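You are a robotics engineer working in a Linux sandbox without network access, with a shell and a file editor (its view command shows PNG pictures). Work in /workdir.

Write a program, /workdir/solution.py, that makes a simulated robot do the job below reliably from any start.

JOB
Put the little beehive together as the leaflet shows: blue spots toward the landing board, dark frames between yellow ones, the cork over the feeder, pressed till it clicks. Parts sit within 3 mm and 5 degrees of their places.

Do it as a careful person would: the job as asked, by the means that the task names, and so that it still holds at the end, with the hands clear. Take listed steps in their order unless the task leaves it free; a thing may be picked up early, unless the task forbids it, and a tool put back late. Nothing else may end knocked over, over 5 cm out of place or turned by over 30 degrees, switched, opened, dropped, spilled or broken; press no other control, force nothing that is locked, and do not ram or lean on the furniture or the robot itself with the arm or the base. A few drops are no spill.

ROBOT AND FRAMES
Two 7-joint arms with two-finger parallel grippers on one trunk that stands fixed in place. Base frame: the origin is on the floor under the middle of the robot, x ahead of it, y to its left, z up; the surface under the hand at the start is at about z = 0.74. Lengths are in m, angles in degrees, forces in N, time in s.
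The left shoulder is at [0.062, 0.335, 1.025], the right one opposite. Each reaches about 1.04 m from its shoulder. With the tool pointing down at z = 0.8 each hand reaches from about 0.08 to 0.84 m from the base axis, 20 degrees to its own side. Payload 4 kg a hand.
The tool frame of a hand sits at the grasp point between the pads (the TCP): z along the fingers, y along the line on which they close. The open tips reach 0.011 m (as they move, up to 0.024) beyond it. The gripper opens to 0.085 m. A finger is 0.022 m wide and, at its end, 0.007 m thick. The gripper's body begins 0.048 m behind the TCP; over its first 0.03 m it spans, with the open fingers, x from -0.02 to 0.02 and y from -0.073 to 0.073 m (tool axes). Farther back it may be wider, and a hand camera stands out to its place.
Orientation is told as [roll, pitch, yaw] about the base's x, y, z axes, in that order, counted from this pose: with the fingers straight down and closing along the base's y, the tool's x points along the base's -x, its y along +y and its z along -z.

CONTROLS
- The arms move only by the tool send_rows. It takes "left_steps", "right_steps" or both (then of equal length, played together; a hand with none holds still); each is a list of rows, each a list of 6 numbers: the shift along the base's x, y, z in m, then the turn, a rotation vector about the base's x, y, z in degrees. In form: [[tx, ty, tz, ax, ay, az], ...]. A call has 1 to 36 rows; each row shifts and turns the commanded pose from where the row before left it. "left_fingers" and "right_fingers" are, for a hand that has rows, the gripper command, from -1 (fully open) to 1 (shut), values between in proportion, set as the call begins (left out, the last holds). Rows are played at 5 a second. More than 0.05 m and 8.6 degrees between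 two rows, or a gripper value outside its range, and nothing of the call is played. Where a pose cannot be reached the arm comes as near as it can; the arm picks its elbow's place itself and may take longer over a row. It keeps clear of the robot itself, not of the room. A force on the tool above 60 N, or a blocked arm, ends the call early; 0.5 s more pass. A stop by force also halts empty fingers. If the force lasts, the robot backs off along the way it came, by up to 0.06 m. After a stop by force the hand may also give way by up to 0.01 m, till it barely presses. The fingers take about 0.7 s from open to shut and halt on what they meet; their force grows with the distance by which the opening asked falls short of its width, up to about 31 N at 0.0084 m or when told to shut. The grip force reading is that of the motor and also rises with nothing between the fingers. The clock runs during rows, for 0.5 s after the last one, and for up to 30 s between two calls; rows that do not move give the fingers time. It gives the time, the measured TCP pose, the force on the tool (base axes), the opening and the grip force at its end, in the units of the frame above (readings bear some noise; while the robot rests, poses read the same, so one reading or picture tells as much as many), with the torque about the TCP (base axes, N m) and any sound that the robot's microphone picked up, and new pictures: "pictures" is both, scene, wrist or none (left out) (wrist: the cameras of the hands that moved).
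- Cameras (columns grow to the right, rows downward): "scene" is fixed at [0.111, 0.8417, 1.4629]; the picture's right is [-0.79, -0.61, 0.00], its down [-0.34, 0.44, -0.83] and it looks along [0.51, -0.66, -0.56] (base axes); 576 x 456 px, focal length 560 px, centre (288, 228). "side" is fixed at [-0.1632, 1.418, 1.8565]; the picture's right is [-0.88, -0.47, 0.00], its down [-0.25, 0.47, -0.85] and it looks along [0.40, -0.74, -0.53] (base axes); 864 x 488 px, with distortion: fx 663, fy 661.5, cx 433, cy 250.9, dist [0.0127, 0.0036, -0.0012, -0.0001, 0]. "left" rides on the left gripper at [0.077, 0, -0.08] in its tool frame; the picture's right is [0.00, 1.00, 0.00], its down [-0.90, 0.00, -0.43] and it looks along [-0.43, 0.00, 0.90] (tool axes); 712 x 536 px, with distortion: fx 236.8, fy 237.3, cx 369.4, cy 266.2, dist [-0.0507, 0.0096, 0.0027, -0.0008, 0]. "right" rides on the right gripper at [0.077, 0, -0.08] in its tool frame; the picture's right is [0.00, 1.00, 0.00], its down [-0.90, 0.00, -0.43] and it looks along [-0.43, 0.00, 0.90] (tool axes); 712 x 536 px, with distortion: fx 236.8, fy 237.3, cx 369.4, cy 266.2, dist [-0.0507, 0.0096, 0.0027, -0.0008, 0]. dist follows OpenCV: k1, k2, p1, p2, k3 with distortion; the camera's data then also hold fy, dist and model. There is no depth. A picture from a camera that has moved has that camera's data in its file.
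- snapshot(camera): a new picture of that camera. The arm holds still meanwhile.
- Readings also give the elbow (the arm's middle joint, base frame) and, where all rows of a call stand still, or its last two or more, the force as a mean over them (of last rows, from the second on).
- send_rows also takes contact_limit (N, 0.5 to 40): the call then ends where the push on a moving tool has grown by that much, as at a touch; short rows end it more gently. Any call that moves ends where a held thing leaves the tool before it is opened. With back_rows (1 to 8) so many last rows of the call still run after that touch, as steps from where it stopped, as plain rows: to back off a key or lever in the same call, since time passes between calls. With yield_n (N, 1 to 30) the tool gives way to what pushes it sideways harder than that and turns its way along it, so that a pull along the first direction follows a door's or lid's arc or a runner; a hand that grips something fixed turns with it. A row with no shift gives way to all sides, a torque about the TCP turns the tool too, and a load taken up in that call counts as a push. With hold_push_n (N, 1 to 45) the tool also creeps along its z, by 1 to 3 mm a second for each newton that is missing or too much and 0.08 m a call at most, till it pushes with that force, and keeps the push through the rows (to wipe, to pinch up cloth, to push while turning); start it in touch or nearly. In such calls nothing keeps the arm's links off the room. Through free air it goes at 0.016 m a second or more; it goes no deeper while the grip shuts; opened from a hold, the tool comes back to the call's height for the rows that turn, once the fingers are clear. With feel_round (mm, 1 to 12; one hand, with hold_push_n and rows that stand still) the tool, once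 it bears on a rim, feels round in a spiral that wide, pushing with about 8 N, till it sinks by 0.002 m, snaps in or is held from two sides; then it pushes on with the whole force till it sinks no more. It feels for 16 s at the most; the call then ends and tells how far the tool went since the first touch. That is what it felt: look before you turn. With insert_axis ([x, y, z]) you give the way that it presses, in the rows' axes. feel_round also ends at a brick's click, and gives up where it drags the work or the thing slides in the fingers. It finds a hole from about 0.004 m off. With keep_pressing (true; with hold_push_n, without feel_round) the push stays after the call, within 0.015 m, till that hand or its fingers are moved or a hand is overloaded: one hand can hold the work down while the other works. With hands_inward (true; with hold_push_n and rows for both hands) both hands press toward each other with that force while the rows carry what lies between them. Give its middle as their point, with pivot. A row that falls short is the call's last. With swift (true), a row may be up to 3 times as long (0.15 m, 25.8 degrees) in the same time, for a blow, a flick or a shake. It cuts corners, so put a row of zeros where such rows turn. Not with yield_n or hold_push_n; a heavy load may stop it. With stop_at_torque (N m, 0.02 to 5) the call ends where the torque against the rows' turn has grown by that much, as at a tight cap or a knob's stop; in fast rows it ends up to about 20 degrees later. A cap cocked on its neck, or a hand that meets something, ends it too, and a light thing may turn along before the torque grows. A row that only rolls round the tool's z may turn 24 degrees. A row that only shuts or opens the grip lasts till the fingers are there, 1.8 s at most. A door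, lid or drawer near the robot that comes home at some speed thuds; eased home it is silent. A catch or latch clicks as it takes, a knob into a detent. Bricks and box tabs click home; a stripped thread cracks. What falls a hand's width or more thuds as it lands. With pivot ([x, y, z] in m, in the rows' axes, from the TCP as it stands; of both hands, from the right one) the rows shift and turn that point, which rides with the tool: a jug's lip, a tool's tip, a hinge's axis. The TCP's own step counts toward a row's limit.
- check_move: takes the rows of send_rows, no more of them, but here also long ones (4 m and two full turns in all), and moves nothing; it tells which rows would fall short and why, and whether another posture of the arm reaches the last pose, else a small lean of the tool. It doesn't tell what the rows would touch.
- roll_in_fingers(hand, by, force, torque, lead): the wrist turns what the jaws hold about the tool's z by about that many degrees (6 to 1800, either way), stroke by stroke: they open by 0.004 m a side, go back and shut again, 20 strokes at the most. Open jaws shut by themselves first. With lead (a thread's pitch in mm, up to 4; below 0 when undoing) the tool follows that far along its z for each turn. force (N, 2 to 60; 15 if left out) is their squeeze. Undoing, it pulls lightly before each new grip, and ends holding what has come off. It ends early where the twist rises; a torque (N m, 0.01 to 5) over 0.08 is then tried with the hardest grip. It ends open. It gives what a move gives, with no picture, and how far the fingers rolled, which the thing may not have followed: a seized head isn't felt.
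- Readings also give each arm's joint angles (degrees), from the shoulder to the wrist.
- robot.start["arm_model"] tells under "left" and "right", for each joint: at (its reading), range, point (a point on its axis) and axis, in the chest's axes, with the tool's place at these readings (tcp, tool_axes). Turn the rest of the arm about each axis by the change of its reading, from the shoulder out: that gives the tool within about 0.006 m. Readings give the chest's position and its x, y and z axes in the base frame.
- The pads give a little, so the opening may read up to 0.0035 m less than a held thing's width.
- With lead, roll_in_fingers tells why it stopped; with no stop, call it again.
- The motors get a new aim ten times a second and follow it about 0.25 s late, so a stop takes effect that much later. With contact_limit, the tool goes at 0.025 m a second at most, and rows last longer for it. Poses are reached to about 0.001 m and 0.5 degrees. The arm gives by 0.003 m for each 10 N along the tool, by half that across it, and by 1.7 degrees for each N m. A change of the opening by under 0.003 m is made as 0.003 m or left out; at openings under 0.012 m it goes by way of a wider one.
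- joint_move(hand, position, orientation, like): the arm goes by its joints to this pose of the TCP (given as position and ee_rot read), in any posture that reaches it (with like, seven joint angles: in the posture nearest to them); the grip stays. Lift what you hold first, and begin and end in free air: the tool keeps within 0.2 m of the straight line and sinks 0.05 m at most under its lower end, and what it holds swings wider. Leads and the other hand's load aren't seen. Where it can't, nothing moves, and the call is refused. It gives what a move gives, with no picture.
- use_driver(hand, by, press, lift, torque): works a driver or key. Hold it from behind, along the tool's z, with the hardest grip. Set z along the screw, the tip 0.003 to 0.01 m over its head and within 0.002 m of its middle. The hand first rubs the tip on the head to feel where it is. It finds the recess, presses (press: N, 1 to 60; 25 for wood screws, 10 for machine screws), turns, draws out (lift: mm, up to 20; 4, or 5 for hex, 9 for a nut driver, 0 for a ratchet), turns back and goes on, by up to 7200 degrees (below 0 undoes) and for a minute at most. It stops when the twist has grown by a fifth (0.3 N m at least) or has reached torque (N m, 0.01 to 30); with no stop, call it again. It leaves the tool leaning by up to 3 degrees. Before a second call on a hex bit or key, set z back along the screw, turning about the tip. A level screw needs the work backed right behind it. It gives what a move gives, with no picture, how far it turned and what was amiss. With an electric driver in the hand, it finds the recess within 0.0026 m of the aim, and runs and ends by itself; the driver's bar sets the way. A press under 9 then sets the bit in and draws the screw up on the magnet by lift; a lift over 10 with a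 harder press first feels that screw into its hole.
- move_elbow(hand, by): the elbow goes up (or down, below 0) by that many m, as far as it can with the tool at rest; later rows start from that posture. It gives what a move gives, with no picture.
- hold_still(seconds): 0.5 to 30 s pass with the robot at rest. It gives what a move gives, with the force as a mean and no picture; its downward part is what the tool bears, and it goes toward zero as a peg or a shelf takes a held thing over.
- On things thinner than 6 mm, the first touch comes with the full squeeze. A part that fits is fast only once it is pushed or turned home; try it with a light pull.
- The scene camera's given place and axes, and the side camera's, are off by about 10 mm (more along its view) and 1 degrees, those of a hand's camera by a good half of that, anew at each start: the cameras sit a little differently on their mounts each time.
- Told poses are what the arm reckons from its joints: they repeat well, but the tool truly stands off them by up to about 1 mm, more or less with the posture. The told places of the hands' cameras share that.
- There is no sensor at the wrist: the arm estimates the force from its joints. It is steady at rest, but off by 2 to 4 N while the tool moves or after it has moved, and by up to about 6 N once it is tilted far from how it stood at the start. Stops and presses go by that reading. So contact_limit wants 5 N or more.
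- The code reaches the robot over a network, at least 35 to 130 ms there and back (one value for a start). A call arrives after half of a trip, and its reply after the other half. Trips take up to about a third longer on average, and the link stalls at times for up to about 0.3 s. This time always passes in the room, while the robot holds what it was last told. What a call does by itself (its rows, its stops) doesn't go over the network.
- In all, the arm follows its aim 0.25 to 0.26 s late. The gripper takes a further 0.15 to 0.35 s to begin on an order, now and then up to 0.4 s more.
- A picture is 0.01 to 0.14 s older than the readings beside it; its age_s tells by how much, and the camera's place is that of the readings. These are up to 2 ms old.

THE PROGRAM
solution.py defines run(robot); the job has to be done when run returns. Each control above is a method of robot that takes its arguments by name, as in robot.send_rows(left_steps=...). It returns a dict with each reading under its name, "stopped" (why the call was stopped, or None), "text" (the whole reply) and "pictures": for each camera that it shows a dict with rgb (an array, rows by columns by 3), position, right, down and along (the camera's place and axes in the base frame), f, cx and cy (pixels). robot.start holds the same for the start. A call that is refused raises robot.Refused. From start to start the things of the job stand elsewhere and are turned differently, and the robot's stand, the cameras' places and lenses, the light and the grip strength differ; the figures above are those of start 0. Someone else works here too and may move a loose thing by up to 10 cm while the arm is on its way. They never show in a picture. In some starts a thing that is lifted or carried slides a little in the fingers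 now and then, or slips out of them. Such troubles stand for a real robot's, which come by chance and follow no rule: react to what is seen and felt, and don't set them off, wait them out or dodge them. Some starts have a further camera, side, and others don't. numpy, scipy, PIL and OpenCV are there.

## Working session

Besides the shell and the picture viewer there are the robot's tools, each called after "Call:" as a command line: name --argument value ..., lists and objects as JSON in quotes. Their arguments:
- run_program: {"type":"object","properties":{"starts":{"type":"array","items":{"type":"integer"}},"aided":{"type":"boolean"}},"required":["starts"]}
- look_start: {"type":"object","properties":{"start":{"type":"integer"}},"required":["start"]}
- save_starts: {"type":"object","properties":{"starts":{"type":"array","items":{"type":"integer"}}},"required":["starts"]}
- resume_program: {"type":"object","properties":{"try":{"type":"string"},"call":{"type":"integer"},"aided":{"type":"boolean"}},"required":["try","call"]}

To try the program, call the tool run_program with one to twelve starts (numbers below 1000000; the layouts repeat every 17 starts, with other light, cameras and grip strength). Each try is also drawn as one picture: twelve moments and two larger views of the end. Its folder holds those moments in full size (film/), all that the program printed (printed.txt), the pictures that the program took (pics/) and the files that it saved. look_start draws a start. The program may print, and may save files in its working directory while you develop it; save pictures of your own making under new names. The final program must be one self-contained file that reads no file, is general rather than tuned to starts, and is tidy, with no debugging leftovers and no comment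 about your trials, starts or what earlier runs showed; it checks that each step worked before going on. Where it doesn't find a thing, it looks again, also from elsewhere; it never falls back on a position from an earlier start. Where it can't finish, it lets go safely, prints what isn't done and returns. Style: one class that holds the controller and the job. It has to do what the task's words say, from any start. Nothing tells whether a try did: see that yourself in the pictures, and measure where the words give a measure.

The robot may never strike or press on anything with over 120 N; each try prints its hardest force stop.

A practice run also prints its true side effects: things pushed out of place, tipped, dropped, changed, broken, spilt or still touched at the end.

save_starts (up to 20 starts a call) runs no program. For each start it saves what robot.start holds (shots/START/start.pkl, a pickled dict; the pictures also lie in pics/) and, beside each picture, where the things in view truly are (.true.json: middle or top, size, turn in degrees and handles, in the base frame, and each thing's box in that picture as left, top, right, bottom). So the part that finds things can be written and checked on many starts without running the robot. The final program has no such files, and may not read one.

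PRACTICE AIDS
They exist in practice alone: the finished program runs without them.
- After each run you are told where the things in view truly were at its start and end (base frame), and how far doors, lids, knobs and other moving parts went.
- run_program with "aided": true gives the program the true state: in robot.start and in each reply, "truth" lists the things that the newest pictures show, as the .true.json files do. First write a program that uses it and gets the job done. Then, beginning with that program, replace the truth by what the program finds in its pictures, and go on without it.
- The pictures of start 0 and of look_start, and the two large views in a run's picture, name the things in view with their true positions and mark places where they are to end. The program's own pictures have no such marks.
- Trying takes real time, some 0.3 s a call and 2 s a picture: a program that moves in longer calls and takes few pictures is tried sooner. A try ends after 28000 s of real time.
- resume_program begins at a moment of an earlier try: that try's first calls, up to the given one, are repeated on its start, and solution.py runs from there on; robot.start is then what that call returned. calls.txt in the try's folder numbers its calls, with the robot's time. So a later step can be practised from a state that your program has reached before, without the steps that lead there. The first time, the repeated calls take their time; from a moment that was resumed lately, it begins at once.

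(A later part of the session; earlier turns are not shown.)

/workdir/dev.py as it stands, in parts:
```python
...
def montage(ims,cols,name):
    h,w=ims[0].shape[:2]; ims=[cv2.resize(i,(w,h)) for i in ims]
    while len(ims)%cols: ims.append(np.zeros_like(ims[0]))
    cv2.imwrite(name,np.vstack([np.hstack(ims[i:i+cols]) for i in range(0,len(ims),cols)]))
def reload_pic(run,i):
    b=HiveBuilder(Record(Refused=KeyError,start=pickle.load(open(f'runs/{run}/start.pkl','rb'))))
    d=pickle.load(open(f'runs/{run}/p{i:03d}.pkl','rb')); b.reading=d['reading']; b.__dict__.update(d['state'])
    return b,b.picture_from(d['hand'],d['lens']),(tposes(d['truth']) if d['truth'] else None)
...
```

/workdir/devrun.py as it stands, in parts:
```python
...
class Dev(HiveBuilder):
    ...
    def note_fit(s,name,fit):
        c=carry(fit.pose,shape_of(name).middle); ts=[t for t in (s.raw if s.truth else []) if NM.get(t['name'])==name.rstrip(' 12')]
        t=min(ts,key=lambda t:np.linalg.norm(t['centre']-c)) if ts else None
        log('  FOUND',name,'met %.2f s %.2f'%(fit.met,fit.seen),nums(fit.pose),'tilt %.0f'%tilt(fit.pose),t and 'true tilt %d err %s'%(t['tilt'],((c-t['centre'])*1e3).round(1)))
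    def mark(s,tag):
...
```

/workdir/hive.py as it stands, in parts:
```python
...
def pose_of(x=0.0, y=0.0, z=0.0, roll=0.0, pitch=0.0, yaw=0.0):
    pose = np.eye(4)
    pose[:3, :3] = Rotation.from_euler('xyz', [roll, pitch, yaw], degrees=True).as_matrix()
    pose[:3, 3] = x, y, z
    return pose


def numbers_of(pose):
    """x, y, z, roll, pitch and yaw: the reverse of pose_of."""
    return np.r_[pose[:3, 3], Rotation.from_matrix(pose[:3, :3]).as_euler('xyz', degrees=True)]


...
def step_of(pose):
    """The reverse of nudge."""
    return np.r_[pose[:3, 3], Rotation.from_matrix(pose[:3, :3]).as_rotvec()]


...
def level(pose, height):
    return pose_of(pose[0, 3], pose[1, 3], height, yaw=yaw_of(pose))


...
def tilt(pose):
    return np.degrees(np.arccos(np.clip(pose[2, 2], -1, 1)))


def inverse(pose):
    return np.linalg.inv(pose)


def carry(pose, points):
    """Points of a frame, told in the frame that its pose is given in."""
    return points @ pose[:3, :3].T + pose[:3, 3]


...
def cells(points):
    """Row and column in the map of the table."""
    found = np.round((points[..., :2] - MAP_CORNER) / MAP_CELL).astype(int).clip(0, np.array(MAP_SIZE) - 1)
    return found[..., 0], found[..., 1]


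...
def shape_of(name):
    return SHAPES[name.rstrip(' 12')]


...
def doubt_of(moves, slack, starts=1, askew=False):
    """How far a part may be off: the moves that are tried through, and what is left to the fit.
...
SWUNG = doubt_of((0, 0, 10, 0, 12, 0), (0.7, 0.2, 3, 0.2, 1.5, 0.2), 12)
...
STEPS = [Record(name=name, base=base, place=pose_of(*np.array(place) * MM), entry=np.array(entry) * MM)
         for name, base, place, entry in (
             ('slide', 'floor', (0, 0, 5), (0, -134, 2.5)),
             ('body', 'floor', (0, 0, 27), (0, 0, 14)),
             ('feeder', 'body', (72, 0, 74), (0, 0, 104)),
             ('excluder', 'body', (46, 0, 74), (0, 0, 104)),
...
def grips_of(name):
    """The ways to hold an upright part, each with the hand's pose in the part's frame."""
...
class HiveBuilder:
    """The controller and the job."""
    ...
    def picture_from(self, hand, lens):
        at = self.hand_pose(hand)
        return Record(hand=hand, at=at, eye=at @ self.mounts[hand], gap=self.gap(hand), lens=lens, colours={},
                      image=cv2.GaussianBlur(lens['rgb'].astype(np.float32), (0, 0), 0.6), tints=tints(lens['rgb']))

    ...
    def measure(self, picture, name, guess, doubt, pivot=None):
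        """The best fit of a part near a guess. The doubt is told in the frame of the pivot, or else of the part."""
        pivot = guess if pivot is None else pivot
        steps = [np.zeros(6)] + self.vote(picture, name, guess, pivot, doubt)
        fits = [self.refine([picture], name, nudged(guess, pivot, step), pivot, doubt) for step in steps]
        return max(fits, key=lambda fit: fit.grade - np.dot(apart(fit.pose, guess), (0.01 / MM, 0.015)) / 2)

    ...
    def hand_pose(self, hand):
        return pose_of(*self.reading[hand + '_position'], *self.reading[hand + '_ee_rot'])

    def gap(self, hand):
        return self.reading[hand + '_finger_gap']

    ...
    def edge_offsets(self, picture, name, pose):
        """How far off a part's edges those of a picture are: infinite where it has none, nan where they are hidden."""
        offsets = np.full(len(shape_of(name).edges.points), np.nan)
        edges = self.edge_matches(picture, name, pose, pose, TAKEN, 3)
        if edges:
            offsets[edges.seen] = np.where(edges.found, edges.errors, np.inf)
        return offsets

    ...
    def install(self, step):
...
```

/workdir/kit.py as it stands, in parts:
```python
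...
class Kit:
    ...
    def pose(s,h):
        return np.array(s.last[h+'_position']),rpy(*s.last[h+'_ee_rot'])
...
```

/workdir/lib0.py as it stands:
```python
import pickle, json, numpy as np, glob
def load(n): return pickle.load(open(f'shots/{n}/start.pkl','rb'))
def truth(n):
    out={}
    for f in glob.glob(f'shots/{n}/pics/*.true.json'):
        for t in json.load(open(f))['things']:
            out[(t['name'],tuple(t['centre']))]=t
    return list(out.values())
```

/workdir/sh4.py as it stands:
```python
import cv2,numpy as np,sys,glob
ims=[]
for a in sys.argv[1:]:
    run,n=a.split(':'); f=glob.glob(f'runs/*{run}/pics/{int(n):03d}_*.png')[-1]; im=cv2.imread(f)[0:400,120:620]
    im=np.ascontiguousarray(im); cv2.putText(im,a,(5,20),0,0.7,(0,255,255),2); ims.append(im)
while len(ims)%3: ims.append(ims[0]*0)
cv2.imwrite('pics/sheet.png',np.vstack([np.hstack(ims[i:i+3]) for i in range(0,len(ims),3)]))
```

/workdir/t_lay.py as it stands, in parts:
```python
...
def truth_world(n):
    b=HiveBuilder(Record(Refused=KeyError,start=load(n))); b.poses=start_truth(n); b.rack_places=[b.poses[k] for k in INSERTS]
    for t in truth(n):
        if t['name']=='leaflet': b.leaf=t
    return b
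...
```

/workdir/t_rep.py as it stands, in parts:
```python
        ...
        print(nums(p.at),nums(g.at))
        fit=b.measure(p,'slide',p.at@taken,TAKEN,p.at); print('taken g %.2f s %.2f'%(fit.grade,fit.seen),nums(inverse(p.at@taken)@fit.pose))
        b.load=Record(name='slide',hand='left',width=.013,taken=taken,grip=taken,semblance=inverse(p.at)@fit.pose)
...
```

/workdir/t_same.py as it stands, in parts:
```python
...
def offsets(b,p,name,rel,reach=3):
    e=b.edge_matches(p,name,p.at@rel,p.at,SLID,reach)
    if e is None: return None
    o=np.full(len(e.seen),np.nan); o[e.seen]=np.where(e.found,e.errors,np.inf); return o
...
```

```bash
cd /workdir; cat > t_blind.py <<'EOF'
import t_fake,sys
from t_fake import *
import hive
pen=float(sys.argv[1])
for g in grips_of('slide'):
    g.blind=carry(inverse(g.at),shape_of('slide').middle)[0]<-0.03
    g.cost+=pen*g.blind
class F(Fake):
    def reach_for(s,name,h,g):
        super().reach_for(name,h,g)
        if name=='slide': s.events[-1]+='B' if g.blind else 'S'
for n in range(17):
    b=truth_world(n); b.bare_table[:]=False; b.bare_table[cells(np.array([.25,0]))[0]:cells(np.array([.9,0]))[0],cells(np.array([0,-.62]))[1]:cells(np.array([0,.75]))[1]]=True
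    f=F(b)
    try: f.install(STEPS[0]); r='ok'
    except Exception as e: r='FAIL %s'%e
    print(n,r,'t%.0f worst%.1f'%(f.dist,f.worst),' '.join(f.events),flush=True)
EOF
(timeout 550 python t_blind.py 0 > o1.txt 2>&1 &  timeout 550 python t_blind.py 3 > o2.txt 2>&1; wait); paste o1.txt o2.txt | column -t -s$'\t'
```

```text
bash: column: command not found
```

```bash
cd /workdir; paste o1.txt o2.txt
```

```text
0 ok t62 worst0.0 fl:l0 sl:r0B	0 ok t65 worst2.4 fl:l0 sl:r14S
1 ok t36 worst2.1 sl:r14B	1 ok t41 worst2.5 sl:r14S
2 ok t63 worst0.9 fl:l0 sl:r0B	2 ok t64 worst3.3 fl:l0 sl:r14S
3 ok t112 worst0.0 sl:r0B co:r14 fl:l0 sl:r0B	3 ok t126 worst0.7 sl:r14S co:r14 fl:l0 sl:r14S
4 ok t45 worst4.7 sl:r0S	4 ok t45 worst4.7 sl:r0S
5 ok t38 worst0.0 sl:r0B	5 ok t41 worst1.7 sl:r14S
6 ok t61 worst1.3 fl:l0 sl:r14B	6 ok t63 worst1.8 fl:l0 sl:r14S
7 ok t38 worst0.9 sl:r0B	7 ok t43 worst4.3 sl:r0S
8 ok t86 worst1.1 sl:l0B fl:l0 sl:l0B	8 ok t90 worst1.4 sl:l0S fl:l0 sl:l0B
9 ok t63 worst4.9 fl:l0 sl:r0B	9 ok t63 worst4.9 fl:l0 sl:r0B
10 ok t37 worst0.0 sl:r0B	10 ok t41 worst1.1 sl:r14S
11 ok t40 worst0.0 sl:r0B	11 ok t42 worst3.0 sl:l14S
12 ok t63 worst0.0 fl:l0 sl:r0B	12 ok t63 worst0.0 fl:l0 sl:r0B
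13 ok t61 worst0.0 fl:l0 sl:r0B	13 ok t56 worst2.2 fl:l0 sl:l14S
14 ok t39 worst0.1 sl:r0B	14 ok t40 worst2.0 sl:r14S
15 ok t64 worst0.2 fl:l0 sl:r0B	15 ok t64 worst0.2 fl:l0 sl:r0B
16 ok t88 worst2.7 co:r14 fl:l0 sl:l0S	16 ok t88 worst2.7 co:r14 fl:l0 sl:l0S
```

```bash
cd /workdir; ls runs/047_start72/pics | sed -n 1,40p | tr '\n' ' '; python sh4.py 47_start72:32 47_start72:36 47_start72:38 47_start72:41 47_start72:47 47_start72:49 2>&1 | tail -1
```

```text
000_left.json 000_left.png 000_right.json 000_right.png 000_scene.json 000_scene.png 000_side.json 000_side.png 006_right.json 006_right.png 008_right.json 008_right.png 011_right.json 011_right.png 014_right.json 014_right.png 016_right.json 016_right.png 020_left.json 020_left.png 023_left.json 023_left.png 025_left.json 025_left.png 028_left.json 028_left.png 030_left.json 030_left.png 034_right.json 034_right.png 037_right.json 037_right.png 042_right.json 042_right.png 047_right.json 047_right.png 050_right.json 050_right.png 053_right.json 053_right.png IndexError: list index out of range
```

```bash
cd /workdir; python sh4.py 47_start72:37 47_start72:42 47_start72:47 47_start72:50 47_start72:53 2>&1 | tail -1; ls runs/047_start72/pics | sed -n 41,60p | tr '\n' ' '
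```

```text
061_right.json 061_right.png 063_right.json 063_right.png 065_right.json 065_right.png 071_left.json 071_left.png 073_left.json 073_left.png 075_left.json 075_left.png 077_left.json 077_left.png 080_left.json 080_left.png 082_left.json 082_left.png 084_left.json 084_left.png 
```

View /workdir/pics/sheet.png

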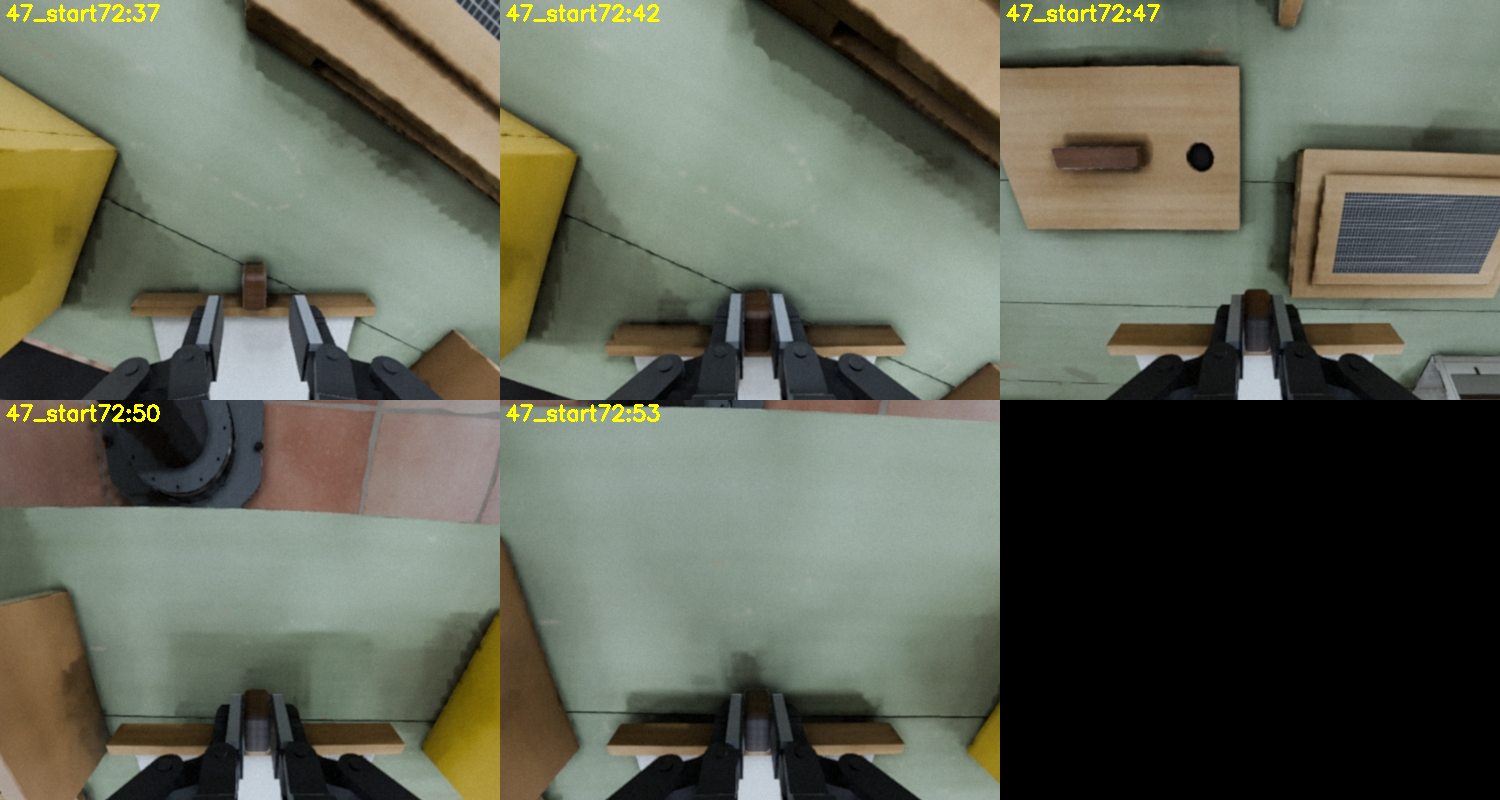

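```bash
cd /workdir; cat runs/047_start72/pics/042_right.json; echo; cat t_held.py; cat dev.py | head -60
```

```text
{"position": [0.4686, 0.2785, 0.8484], "right": [0.4666, -0.8844, -0.0015], "down": [-0.798, -0.4217, 0.4305], "along": [-0.3814, -0.1997, -0.9026], "f": 236.8, "cx": 369.4, "cy": 266.2, "fy": 237.3, "dist": [-0.0507, 0.0096, 0.0027, -0.0008, 0], "model": "radial", "age_s": 0.047}
from dev import *
from devrun import nums
def held(runs,kinds):
    for run in sorted(glob.glob('runs/*')):
        if not any(run.startswith('runs/'+a) for a in runs): continue
        for f in sorted(glob.glob(run+'/p[0-9]*.pkl')):
            d=pickle.load(open(f,'rb')); L=d['state'].get('load')
            if not L or L.hand!=d['hand'] or L.name.rstrip(' 12') not in kinds: continue
            b,p,T=reload_pic(run[5:],int(f[-7:-4]))
            g=min(grips_of(L.name),key=lambda g:apart(inverse(g.at),L.grip)[0]*1e3+apart(inverse(g.at),L.grip)[1])
            yield run[5:]+':'+f[-7:-4],b,p,L.name,p.at@inverse(g.at),g
if __name__=='__main__':
    rows=[]
    for kind in INS:
        ims=[]
        for tag,b,p,n,P,g in held(['020'],[kind]):
            if len(ims)>=7 or int(tag[-1])%2: continue
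            s=np.sign((inverse(P)@p.eye)[1,3])
            im=ortho(p,P,np.arange(-20,20,.2),np.arange(-62,72,.3),lambda U,V:(U,s*V,8.5),gamma=.7)
            o=np.array([np.array(q) for q in shape_of(n).edges]); Q=carry(P,o); seen=b.in_view(p,Q,{n:P}); e=carry(inverse(P),p.eye[:3,3])
            q=e+(o-e)*((.0085-e[2])/(o[:,2]-e[2]))[:,None]
            for x,y,_ in q[seen]*1e3:
                if abs(x)<1.6: cv2.circle(im,(int((x+20)*5),int((s*y+62)/.3)),1,(0,0,255),-1)
            cv2.putText(im,tag[-6:]+' %d'%numbers_of(g.at)[4],(0,12),0,.45,(0,255,255)); ims.append(im)
        while len(ims)<7: ims.append(ims[0]*0)
        rows+=ims
    montage(rows,7,'pics/v.png')
from hive import *
import hive,pickle,glob,os
from lib0 import load,truth
np.set_printoptions(precision=3,suppress=True,linewidth=200)
NM={'hive floor':'floor','floor slide':'slide','hive body':'body','hive feeder':'feeder','queen excluder':'excluder','honey frame':'honey frame','brood frame':'brood frame','inner cover':'cover','feed cork':'cork','hive roof':'roof'}
INS=('feeder','excluder','honey frame','brood frame')
def tposes(T):
    out={}
    for t in sorted(T,key=lambda t:-t['centre'][1]):
        if t['name'] not in NM: continue
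        k=NM[t['name']]; P=pose_of(*t['centre'][:2],t['foot_top_z'][0],yaw=t['yaw'])
        if k=='floor': P=P@pose_of(.0185)
        if k=='slide': P=P@pose_of(0,.0236)
        if k in INS: P=raised(P,.068 if 'frame' in k else .066)
        if 'frame' in k: k+=' 2' if k+' 1' in out else ' 1'
        out[k]=P
    return out
def start_truth(n):
    P=tposes(truth(n)); f=P['feeder']; P['rack']=pose_of(f[0,3],f[1,3]-.063,.74,yaw=-90); return P
def overlay(b,pic,poses,scale=2,doubt=RESTING):
    im=cv2.resize((255*(pic.lens['rgb'][...,::-1]/255.)**.8).astype(np.uint8),None,fx=scale,fy=scale,interpolation=cv2.INTER_CUBIC)
    old=b.poses; b.poses=dict(poses)
    for n,p in poses.items():
        e=b.edge_matches(pic,n,p,p,doubt,2)
        if e is None: continue
        for u,f,er in zip(e.pixels,e.found,e.errors):
            col=(0,0,255) if not f else (0,255,0) if abs(er)<.8 else (255,0,255)
            cv2.circle(im,tuple(np.round(((u+.5)*scale-.5)*16).astype(int)),14,col,-1,cv2.LINE_AA,4)
    b.poses=old
    return np.ascontiguousarray(im[::-1,::-1])
def montage(ims,cols,name):
    h,w=ims[0].shape[:2]; ims=[cv2.resize(i,(w,h)) for i in ims]
    while len(ims)%cols: ims.append(np.zeros_like(ims[0]))
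    cv2.imwrite(name,np.vstack([np.hstack(ims[i:i+cols]) for i in range(0,len(ims),cols)]))
def reload_pic(run,i):
    b=HiveBuilder(Record(Refused=KeyError,start=pickle.load(open(f'runs/{run}/start.pkl','rb'))))
    d=pickle.load(open(f'runs/{run}/p{i:03d}.pkl','rb')); b.reading=d['reading']; b.__dict__.update(d['state'])
    return b,b.picture_from(d['hand'],d['lens']),(tposes(d['truth']) if d['truth'] else None)
def ortho(p,pose,us,vs,fn,gamma=.6):
    U,V=np.meshgrid(us,vs); pts=carry(pose,np.stack([np.broadcast_to(c,U.shape).ravel() for c in fn(U,V)],1)*MM)
    px=project(p,pts)[0].reshape(*U.shape,2).astype(np.float32)
    im=cv2.remap(p.lens['rgb'],px[...,0],px[...,1],cv2.INTER_CUBIC)
    return np.ascontiguousarray((255*(im[...,::-1]/255.)**gamma).astype(np.uint8))
def reload_state(run,call):
    b=HiveBuilder(Record(Refused=KeyError,start=pickle.load(open(f'runs/{run}/start.pkl','rb'))))
    b.__dict__.update(pickle.load(open(f'runs/{run}/state{call:03d}.pkl','rb'))); return b
```

```bash
cd /workdir; cat > t_sag.py <<'EOF'
from dev import *
import json,sys
def stats(b,p,load):
    pivot=level(p.at,p.at[2,3]); looked=p.at@load.semblance
    off=b.edge_offsets(p,'slide',looked); known=np.isfinite(load.offsets)&~np.isnan(off)
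    same=(abs(off[known]-load.offsets[known])<.6).mean(); same3=(abs(off[known]-load.offsets[known])<.35).mean()
    fit=b.measure(p,'slide',looked,SWUNG,pivot); s=step_of(inverse(pivot)@fit.pose@inverse(looked)@pivot)
    return 'n%d same %.2f %.2f g %.2f x %.1f rise %.1f swing %.1f'%(known.sum(),same,same3,fit.grade,s[0]*1e3,s[2]*1e3,np.degrees(s[4]))
for run in sorted(glob.glob('runs/0[234]*')):
    for f in sorted(glob.glob(run+'/p[0-9]*.pkl')):
        d=pickle.load(open(f,'rb')); L=d['state'].get('load')
        if not L or L.hand!=d['hand'] or L.name!='slide' or not hasattr(L,'offsets'): continue
        if len(L.offsets)!=len(shape_of('slide').edges.points): continue
        b,p,T=reload_pic(run[5:],int(f[-7:-4]))
        t=[t for t in d['truth'] or [] if t['name']=='floor slide']
        print(run[5:],f[-7:-4],'B' if L.taken[0,3]<0 else 'S',stats(b,p,L),'true tilt',t[0]['tilt'] if t else None,t[0]['foot_top_z'] if t else '',flush=True)
EOF
timeout 550 python t_sag.py 2>&1 | tail -120
```

```text
033_start52 013 B n172 same 0.85 0.72 g 0.98 x 0.0 rise 0.1 swing -0.0 true tilt 0 [0.859, 0.884]
033_start52 014 B n172 same 0.83 0.67 g 0.96 x -0.0 rise 0.0 swing -0.0 true tilt 0 [0.78, 0.804]
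033_start52 015 B n168 same 0.82 0.63 g 0.94 x 0.1 rise 0.1 swing -0.0 true tilt 0 [0.745, 0.77]
033_start53 068 B n147 same 0.72 0.69 g 0.93 x -0.1 rise -0.4 swing -0.1 true tilt 1 [0.752, 0.778]
033_start53 071 B n156 same 0.74 0.60 g 0.88 x -0.1 rise -0.0 swing 0.0 true tilt 0 [0.829, 0.855]
033_start53 072 B n156 same 0.06 0.04 g 0.94 x -0.8 rise -0.3 swing -2.8 true tilt 3 [0.823, 0.856]
033_start53 073 B n156 same 0.31 0.21 g 0.86 x -0.2 rise -0.7 swing 0.4 true tilt 0 [0.74, 0.764]
033_start53 074 B n155 same 0.89 0.85 g 0.87 x -0.0 rise -0.0 swing 0.0 true tilt 0 [0.746, 0.772]
033_start54 013 B n164 same 0.87 0.78 g 0.94 x 0.1 rise 0.0 swing -0.0 true tilt 0 [0.753, 0.778]
033_start54 021 B n164 same 0.72 0.52 g 0.87 x 0.1 rise 0.0 swing -0.0 true tilt 0 [0.861, 0.886]
033_start54 022 B n164 same 0.52 0.36 g 0.75 x 0.1 rise -0.0 swing -0.0 true tilt 0 [0.78, 0.805]
033_start54 023 B n164 same 0.47 0.30 g 0.81 x 0.1 rise -0.1 swing 0.0 true tilt 0 [0.747, 0.772]
033_start55 014 S n19 same 0.37 0.32 g 0.75 x -0.2 rise -2.3 swing -6.0 true tilt 0 [0.861, 0.886]
033_start55 015 S n19 same 0.42 0.42 g 0.81 x 0.4 rise 0.1 swing -0.6 true tilt 6 [0.767, 0.808]
033_start55 016 S n19 same 0.37 0.26 g 0.75 x 0.5 rise 0.2 swing -0.4 true tilt 0 [0.746, 0.771]
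036_start60 015 B n163 same 0.82 0.74 g 0.90 x -0.1 rise 0.0 swing -0.0 true tilt 0 [0.861, 0.886]
036_start60 016 B n163 same 0.78 0.72 g 0.93 x -0.2 rise 0.1 swing -0.1 true tilt 0 [0.78, 0.805]
036_start60 017 B n163 same 0.79 0.72 g 0.89 x -0.2 rise 0.0 swing -0.0 true tilt 0 [0.747, 0.772]
044_start60 015 B n163 same 0.09 0.07 g 0.91 x -0.1 rise -5.3 swing -0.1 true tilt 0 [0.855, 0.88]
044_start60 016 B n163 same 0.09 0.07 g 0.80 x -0.2 rise -5.3 swing -0.1 true tilt 0 [0.78, 0.805]
044_start60 017 B n163 same 0.43 0.22 g 0.89 x -0.4 rise 0.5 swing 0.3 true tilt 0 [0.74, 0.764]
044_start60 018 B n162 same 0.82 0.72 g 0.80 x -0.1 rise 0.0 swing 0.0 true tilt 0 [0.747, 0.773]
044_start60 019 B n162 same 0.59 0.41 g 0.73 x -0.0 rise -0.1 swing 0.1 true tilt 0 [0.747, 0.772]
```

```bash
cd /workdir; cat > t_sag2.py <<'EOF'
from dev import *
import json,sys
from PIL import Image
b,p0,T=reload_pic('036_start60',15); mount0=inverse(b.hand_pose('right'))
st=pickle.load(open('runs/036_start60/start.pkl','rb')); b=HiveBuilder(Record(Refused=KeyError,start=st))
def pic(f,gap=.0125):
    l=json.load(open(f[:-4]+'.json')); l['rgb']=np.array(Image.open(f).convert('RGB')); h=f[:-4].split('_')[-1]
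    eye=pose_of(*l['position']); eye[:3,:3]=Rotation.from_matrix(np.array([l['right'],l['down'],l['along']]).T).as_matrix()
    at=eye@inverse(b.mounts[h]); n=numbers_of(at); b.reading=dict(b.reading); b.reading[h+'_position']=n[:3]; b.reading[h+'_ee_rot']=n[3:]; b.reading[h+'_finger_gap']=gap
    return b.picture_from(h,l)
def stats(b,p,load):
    pivot=level(p.at,p.at[2,3]); looked=p.at@load.semblance
    off=b.edge_offsets(p,'slide',looked); known=np.isfinite(load.offsets)&~np.isnan(off)
    same=(abs(off[known]-load.offsets[known])<.6).mean(); same3=(abs(off[known]-load.offsets[known])<.35).mean()
    fit=b.measure(p,'slide',looked,SWUNG,pivot); s=step_of(inverse(pivot)@fit.pose@inverse(looked)@pivot)
    return 'n%d same %.2f %.2f g %.2f x %.1f rise %.1f swing %.1f'%(known.sum(),same,same3,fit.grade,s[0]*1e3,s[2]*1e3,np.degrees(s[4]))
for run in sorted(glob.glob('runs/04[67]*')):
    fs=sorted(glob.glob(run+'/pics/*_right.png')+glob.glob(run+'/pics/*_left.png'),key=lambda f:int(os.path.basename(f).split('_')[0]))[12:50]
    load=None; k=0
    for f in fs:
        p=pic(f)
        if load is None:
            if p.at[2,3]<.772:
                best=None
                for g in grips_of('slide'):
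                    P=p.at@inverse(g.at)
                    if tilt(P)>3: continue
                    fit=b.measure(p,'slide',P,doubt_of((4,4,4,0,0,0),(3,3,3,1,1,1),3),p.at)
                    if best is None or fit.grade*fit.seen>best.grade*best.seen: best=fit
                if best and best.grade>.7:
                    load=Record(semblance=inverse(p.at)@best.pose,offsets=b.edge_offsets(p,'slide',best.pose)); k=0
                    print(run[5:],os.path.basename(f),'taken g %.2f s %.2f'%(best.grade,best.seen))
        else:
            k+=1; print('    ',os.path.basename(f),'z %.3f'%p.at[2,3],stats(b,p,load),flush=True)
            if k>=4 or p.at[2,3]<.785: load=None
EOF
timeout 570 python t_sag2.py 2>&1 | tail -120
```

```text
046_start65 040_right.png taken g 0.88 s 0.73
     044_right.png z 0.848 n161 same 0.78 0.69 g 0.88 x -0.1 rise 0.1 swing -0.1
     046_right.png z 0.808 n161 same 0.83 0.68 g 0.94 x -0.1 rise 0.1 swing -0.1
     050_right.png z 0.774 n161 same 0.80 0.68 g 0.92 x 0.0 rise -0.0 swing 0.0
047_start68 051_right.png taken g 0.89 s 0.76
     055_right.png z 0.859 n166 same 0.57 0.40 g 0.93 x 0.9 rise -1.5 swing 0.0
     057_right.png z 0.858 n166 same 0.51 0.36 g 0.92 x 0.7 rise -1.3 swing -0.1
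     061_right.png z 0.776 n166 same 0.61 0.48 g 0.91 x 0.9 rise -1.6 swing 0.1
047_start69 066_right.png taken g 0.84 s 0.78
     070_right.png z 0.852 n170 same 0.42 0.36 g 0.77 x 0.2 rise -1.5 swing -0.1
     072_right.png z 0.811 n170 same 0.52 0.48 g 0.95 x 0.4 rise -1.7 swing -0.0
     076_right.png z 0.777 n170 same 0.72 0.63 g 0.85 x 0.0 rise -0.1 swing 0.1
047_start73 039_right.png taken g 0.94 s 0.73
     044_right.png z 0.848 n160 same 0.09 0.06 g 0.91 x -0.8 rise -0.4 swing -2.3
     046_right.png z 0.809 n160 same 0.04 0.04 g 0.94 x -0.9 rise -0.4 swing -2.3
     055_right.png z 0.768 n160 same 0.07 0.04 g 0.82 x -0.3 rise -1.7 swing 0.2
```

```bash
cd /workdir; sed -i 's/p.at\[2,3\]<.772/p.at[2,3]<.785/; s/doubt_of((4,4,4,0,0,0),(3,3,3,1,1,1),3)/doubt_of((12,8,12,0,0,0),(3,3,3,2,2,2),5)/; s/p.at\[2,3\]<.785: load=None/p.at[2,3]<.79: load=None/' t_sag2.py; timeout 570 python t_sag2.py 2>&1 | tail -120
```

```text
046_start62 040_right.png taken g 0.94 s 0.71
     044_right.png z 0.858 n157 same 0.83 0.74 g 0.95 x -0.2 rise 0.1 swing -0.1
     046_right.png z 0.858 n157 same 0.76 0.68 g 0.95 x -0.2 rise 0.1 swing -0.1
     050_right.png z 0.775 n157 same 0.82 0.72 g 0.95 x -0.1 rise -0.0 swing -0.0
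046_start63 051_right.png taken g 0.96 s 0.74
     055_right.png z 0.848 n166 same 0.67 0.52 g 0.83 x -0.2 rise 0.0 swing -0.0
     057_right.png z 0.808 n166 same 0.87 0.65 g 0.95 x -0.0 rise 0.0 swing -0.0
     061_right.png z 0.775 n166 same 0.77 0.57 g 0.87 x -0.3 rise -0.0 swing -0.0
046_start64 051_right.png taken g 0.98 s 0.74
     055_right.png z 0.850 n165 same 0.82 0.68 g 0.98 x 0.1 rise 0.1 swing -0.0
     057_right.png z 0.810 n165 same 0.70 0.53 g 0.88 x 0.0 rise 0.0 swing -0.0
     061_right.png z 0.776 n165 same 0.67 0.48 g 0.83 x -0.0 rise 0.0 swing -0.1
046_start65 040_right.png taken g 0.86 s 0.73
     044_right.png z 0.848 n161 same 0.78 0.69 g 0.88 x -0.1 rise 0.1 swing -0.1
     046_right.png z 0.808 n161 same 0.83 0.68 g 0.94 x -0.1 rise 0.1 swing -0.1
     050_right.png z 0.774 n161 same 0.79 0.66 g 0.92 x 0.0 rise -0.0 swing 0.0
046_start66 063_right.png taken g 0.81 s 0.73
     067_right.png z 0.847 n153 same 0.54 0.27 g 0.78 x -0.5 rise 0.1 swing -0.1
     069_right.png z 0.857 n153 same 0.66 0.41 g 0.75 x -0.2 rise 0.0 swing -0.0
     073_right.png z 0.774 n153 same 0.60 0.42 g 0.81 x -0.2 rise -0.1 swing 0.1
047_start68 051_right.png taken g 0.93 s 0.76
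     055_right.png z 0.859 n167 same 0.70 0.50 g 0.91 x -0.0 rise -0.0 swing -0.0
     057_right.png z 0.858 n167 same 0.66 0.46 g 0.90 x -0.2 rise 0.2 swing -0.1
     061_right.png z 0.776 n167 same 0.70 0.50 g 0.90 x -0.1 rise -0.0 swing 0.0
047_start69 066_right.png taken g 0.84 s 0.78
     070_right.png z 0.852 n170 same 0.44 0.37 g 0.77 x 0.2 rise -1.5 swing -0.1
     072_right.png z 0.811 n170 same 0.54 0.47 g 0.95 x 0.4 rise -1.7 swing -0.0
     076_right.png z 0.777 n170 same 0.70 0.65 g 0.84 x 0.0 rise -0.1 swing 0.1
047_start70 051_right.png taken g 0.97 s 0.73
     055_right.png z 0.889 n162 same 0.78 0.70 g 0.93 x 0.1 rise -0.1 swing 0.1
     057_right.png z 0.809 n162 same 0.83 0.77 g 0.96 x 0.0 rise 0.0 swing 0.0
     061_right.png z 0.775 n162 same 0.77 0.58 g 0.86 x 0.1 rise -0.1 swing 0.0
047_start71 040_right.png taken g 0.85 s 0.73
     044_right.png z 0.782 n161 same 0.71 0.55 g 0.90 x -0.2 rise 0.1 swing -0.1
047_start71 085_right.png taken g 0.90 s 0.73
     089_right.png z 0.890 n159 same 0.84 0.70 g 0.93 x -0.2 rise 0.1 swing -0.0
     091_right.png z 0.809 n159 same 0.85 0.61 g 0.94 x -0.2 rise 0.1 swing -0.1
     095_right.png z 0.777 n159 same 0.86 0.70 g 0.94 x -0.0 rise 0.0 swing 0.0
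047_start72 102_left.png taken g 0.94 s 0.74
     107_left.png z 0.782 n164 same 0.87 0.71 g 0.92 x -0.1 rise 0.2 swing -0.0
047_start72 139_left.png taken g 0.93 s 0.74
     142_left.png z 0.849 n162 same 0.79 0.59 g 0.92 x -0.0 rise 0.1 swing -0.0
     144_left.png z 0.809 n162 same 0.88 0.68 g 0.96 x -0.0 rise -0.0 swing -0.0
     148_left.png z 0.775 n162 same 0.80 0.58 g 0.93 x 0.0 rise -0.0 swing 0.0
047_start73 039_right.png taken g 0.94 s 0.73
     044_right.png z 0.848 n159 same 0.09 0.06 g 0.90 x -0.8 rise -0.4 swing -2.3
     046_right.png z 0.809 n159 same 0.04 0.04 g 0.94 x -0.9 rise -0.4 swing -2.3
     055_right.png z 0.768 n159 same 0.06 0.04 g 0.82 x -0.3 rise -1.7 swing 0.2
047_start73 060_right.png taken g 0.95 s 0.73
     068_right.png z 1.001 n162 same 0.10 0.09 g 0.26 x 0.2 rise -1.8 swing -0.2
     070_right.png z 0.999 n162 same 0.20 0.14 g 0.31 x -0.0 rise -0.1 swing -0.2
     074_left.png z 0.883 n162 same 0.09 0.06 g 0.25 x -0.4 rise 4.2 swing -0.4
     076_left.png z 0.883 n162 same 0.10 0.07 g 0.30 x 0.5 rise 1.8 swing -1.0
```

```bash
cd /workdir; python - <<'EOF'
src=open('t_sag2.py').read().split("for run in sorted")[0]
exec(src)
run='runs/047_start72/pics/'
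p=pic(run+'042_right.png'); print(numbers_of(p.at))
for g in grips_of('slide'):
    P=p.at@inverse(g.at)
    if tilt(P)>3: continue
    fit=b.measure(p,'slide',P,doubt_of((12,8,12,0,0,0),(3,3,3,2,2,2),5),p.at); print(numbers_of(g.at),fit.grade,fit.seen,numbers_of(inverse(P)@fit.pose))
    load=Record(semblance=inverse(p.at)@fit.pose,offsets=b.edge_offsets(p,'slide',fit.pose))
    for n in (47,50,53): q=pic(run+'%03d_right.png'%n); print('   ',n,numbers_of(q.at),stats(b,q,load))
ims=[np.array(Image.open(run+'%03d_right.png'%n).convert('RGB'))[260:536,170:570,::-1] for n in (42,47,50,53)]
montage([cv2.resize(i,None,fx=2,fy=2,interpolation=cv2.INTER_CUBIC) for i in ims],2,'pics/v.png')
EOF
```

```text
[   0.401    0.242    0.769   -0.065   -0.055 -152.198]
[ 0.    -0.092  0.028  0.     0.    90.   ] 0.770935960591133 0.13004484304932734 [-0.002  0.001 -0.003  1.298 -0.128 -0.493]
    47 [ 0.599  0.052  0.89  -0.288 -0.235  1.305] n29 same 0.28 0.17 g 0.75 x 0.2 rise -1.3 swing -0.3
    50 [ 0.359  0.198  0.81   0.126 -0.072  1.674] n29 same 0.21 0.14 g 0.72 x 0.1 rise -1.0 swing -0.1
    53 [0.389 0.197 0.776 0.03  0.093 1.175] n29 same 0.21 0.17 g 0.67 x 0.3 rise -1.4 swing -0.3
[  0.     -0.092   0.028   0.      0.    -90.   ] 0.20217293906810035 0.6457399103139013 [ 0.    -0.004  0.01   0.389  0.861 -0.512]
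    47 [ 0.599  0.052  0.89  -0.288 -0.235  1.305] n51 same 0.08 0.04 g 0.38 x -0.2 rise -10.7 swing 4.5
    50 [ 0.359  0.198  0.81   0.126 -0.072  1.674] n51 same 0.06 0.04 g 0.38 x -0.3 rise 6.3 swing -1.9
    53 [0.389 0.197 0.776 0.03  0.093 1.175] n51 same 0.06 0.04 g 0.16 x 0.5 rise 2.5 swing -1.4
```

View /workdir/pics/v.png

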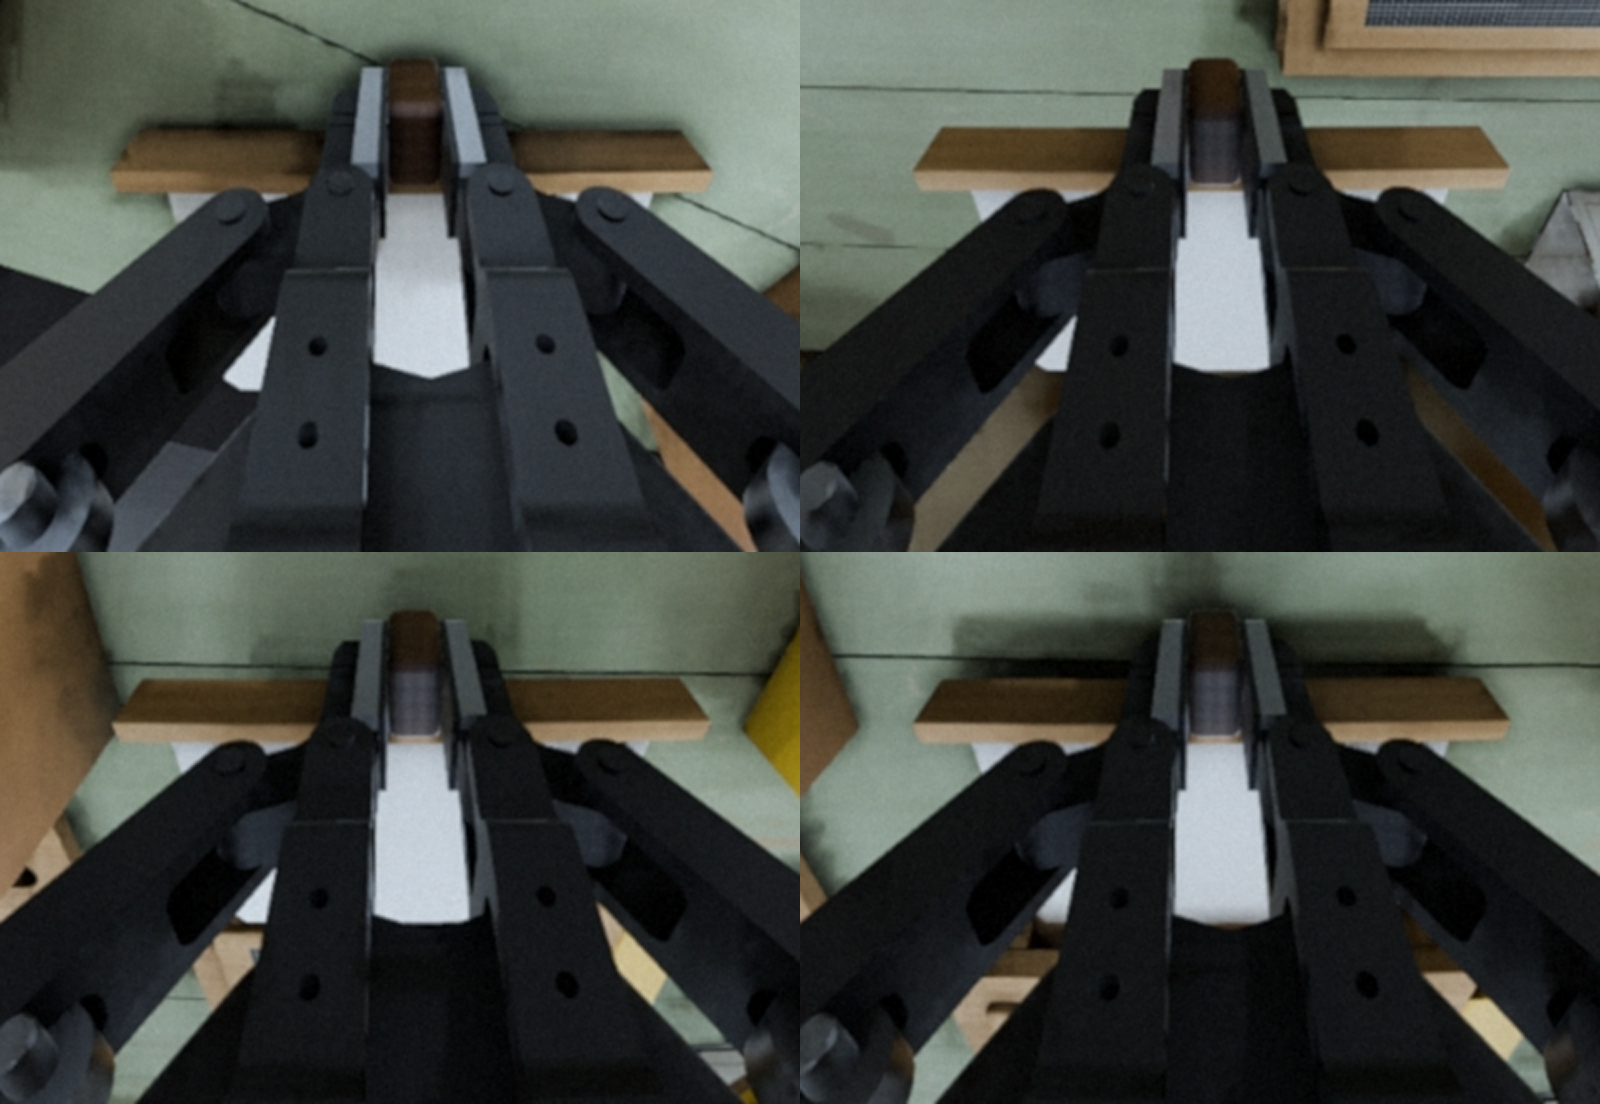

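```bash
cd /workdir; sed -i 's/g.cost+=pen\*g.blind/g.cost+=pen*(not g.blind)/' t_blind.py; (timeout 550 python t_blind.py 3 > o1.txt 2>&1 &  timeout 550 python t_blind.py 8 > o2.txt 2>&1; wait); paste o1.txt o2.txt
```

```text
0 ok t62 worst0.0 fl:l0 sl:r0B	0 ok t62 worst0.0 fl:l0 sl:r0B
1 ok t36 worst2.1 sl:r14B	1 ok t36 worst2.1 sl:r14B
2 ok t63 worst0.9 fl:l0 sl:r0B	2 ok t63 worst0.9 fl:l0 sl:r0B
3 ok t112 worst0.0 sl:r0B co:r14 fl:l0 sl:r0B	3 ok t112 worst0.0 sl:r0B co:r14 fl:l0 sl:r0B
4 ok t48 worst4.7 sl:r0B	4 ok t48 worst4.7 sl:r0B
5 ok t38 worst0.0 sl:r0B	5 ok t38 worst0.0 sl:r0B
6 ok t61 worst1.3 fl:l0 sl:r14B	6 ok t61 worst1.3 fl:l0 sl:r14B
7 ok t38 worst0.9 sl:r0B	7 ok t38 worst0.9 sl:r0B
8 ok t86 worst1.1 sl:l0B fl:l0 sl:l0B	8 ok t86 worst1.1 sl:l0B fl:l0 sl:l0B
9 ok t63 worst4.9 fl:l0 sl:r0B	9 ok t63 worst4.9 fl:l0 sl:r0B
10 ok t37 worst0.0 sl:r0B	10 ok t37 worst0.0 sl:r0B
11 ok t40 worst0.0 sl:r0B	11 ok t40 worst0.0 sl:r0B
12 ok t63 worst0.0 fl:l0 sl:r0B	12 ok t63 worst0.0 fl:l0 sl:r0B
13 ok t61 worst0.0 fl:l0 sl:r0B	13 ok t61 worst0.0 fl:l0 sl:r0B
14 ok t39 worst0.1 sl:r0B	14 ok t39 worst0.1 sl:r0B
15 ok t64 worst0.2 fl:l0 sl:r0B	15 ok t64 worst0.2 fl:l0 sl:r0B
16 ok t92 worst3.1 co:r14 fl:l0 sl:l0B	16 ok t92 worst3.1 co:r14 fl:l0 sl:l0B
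```

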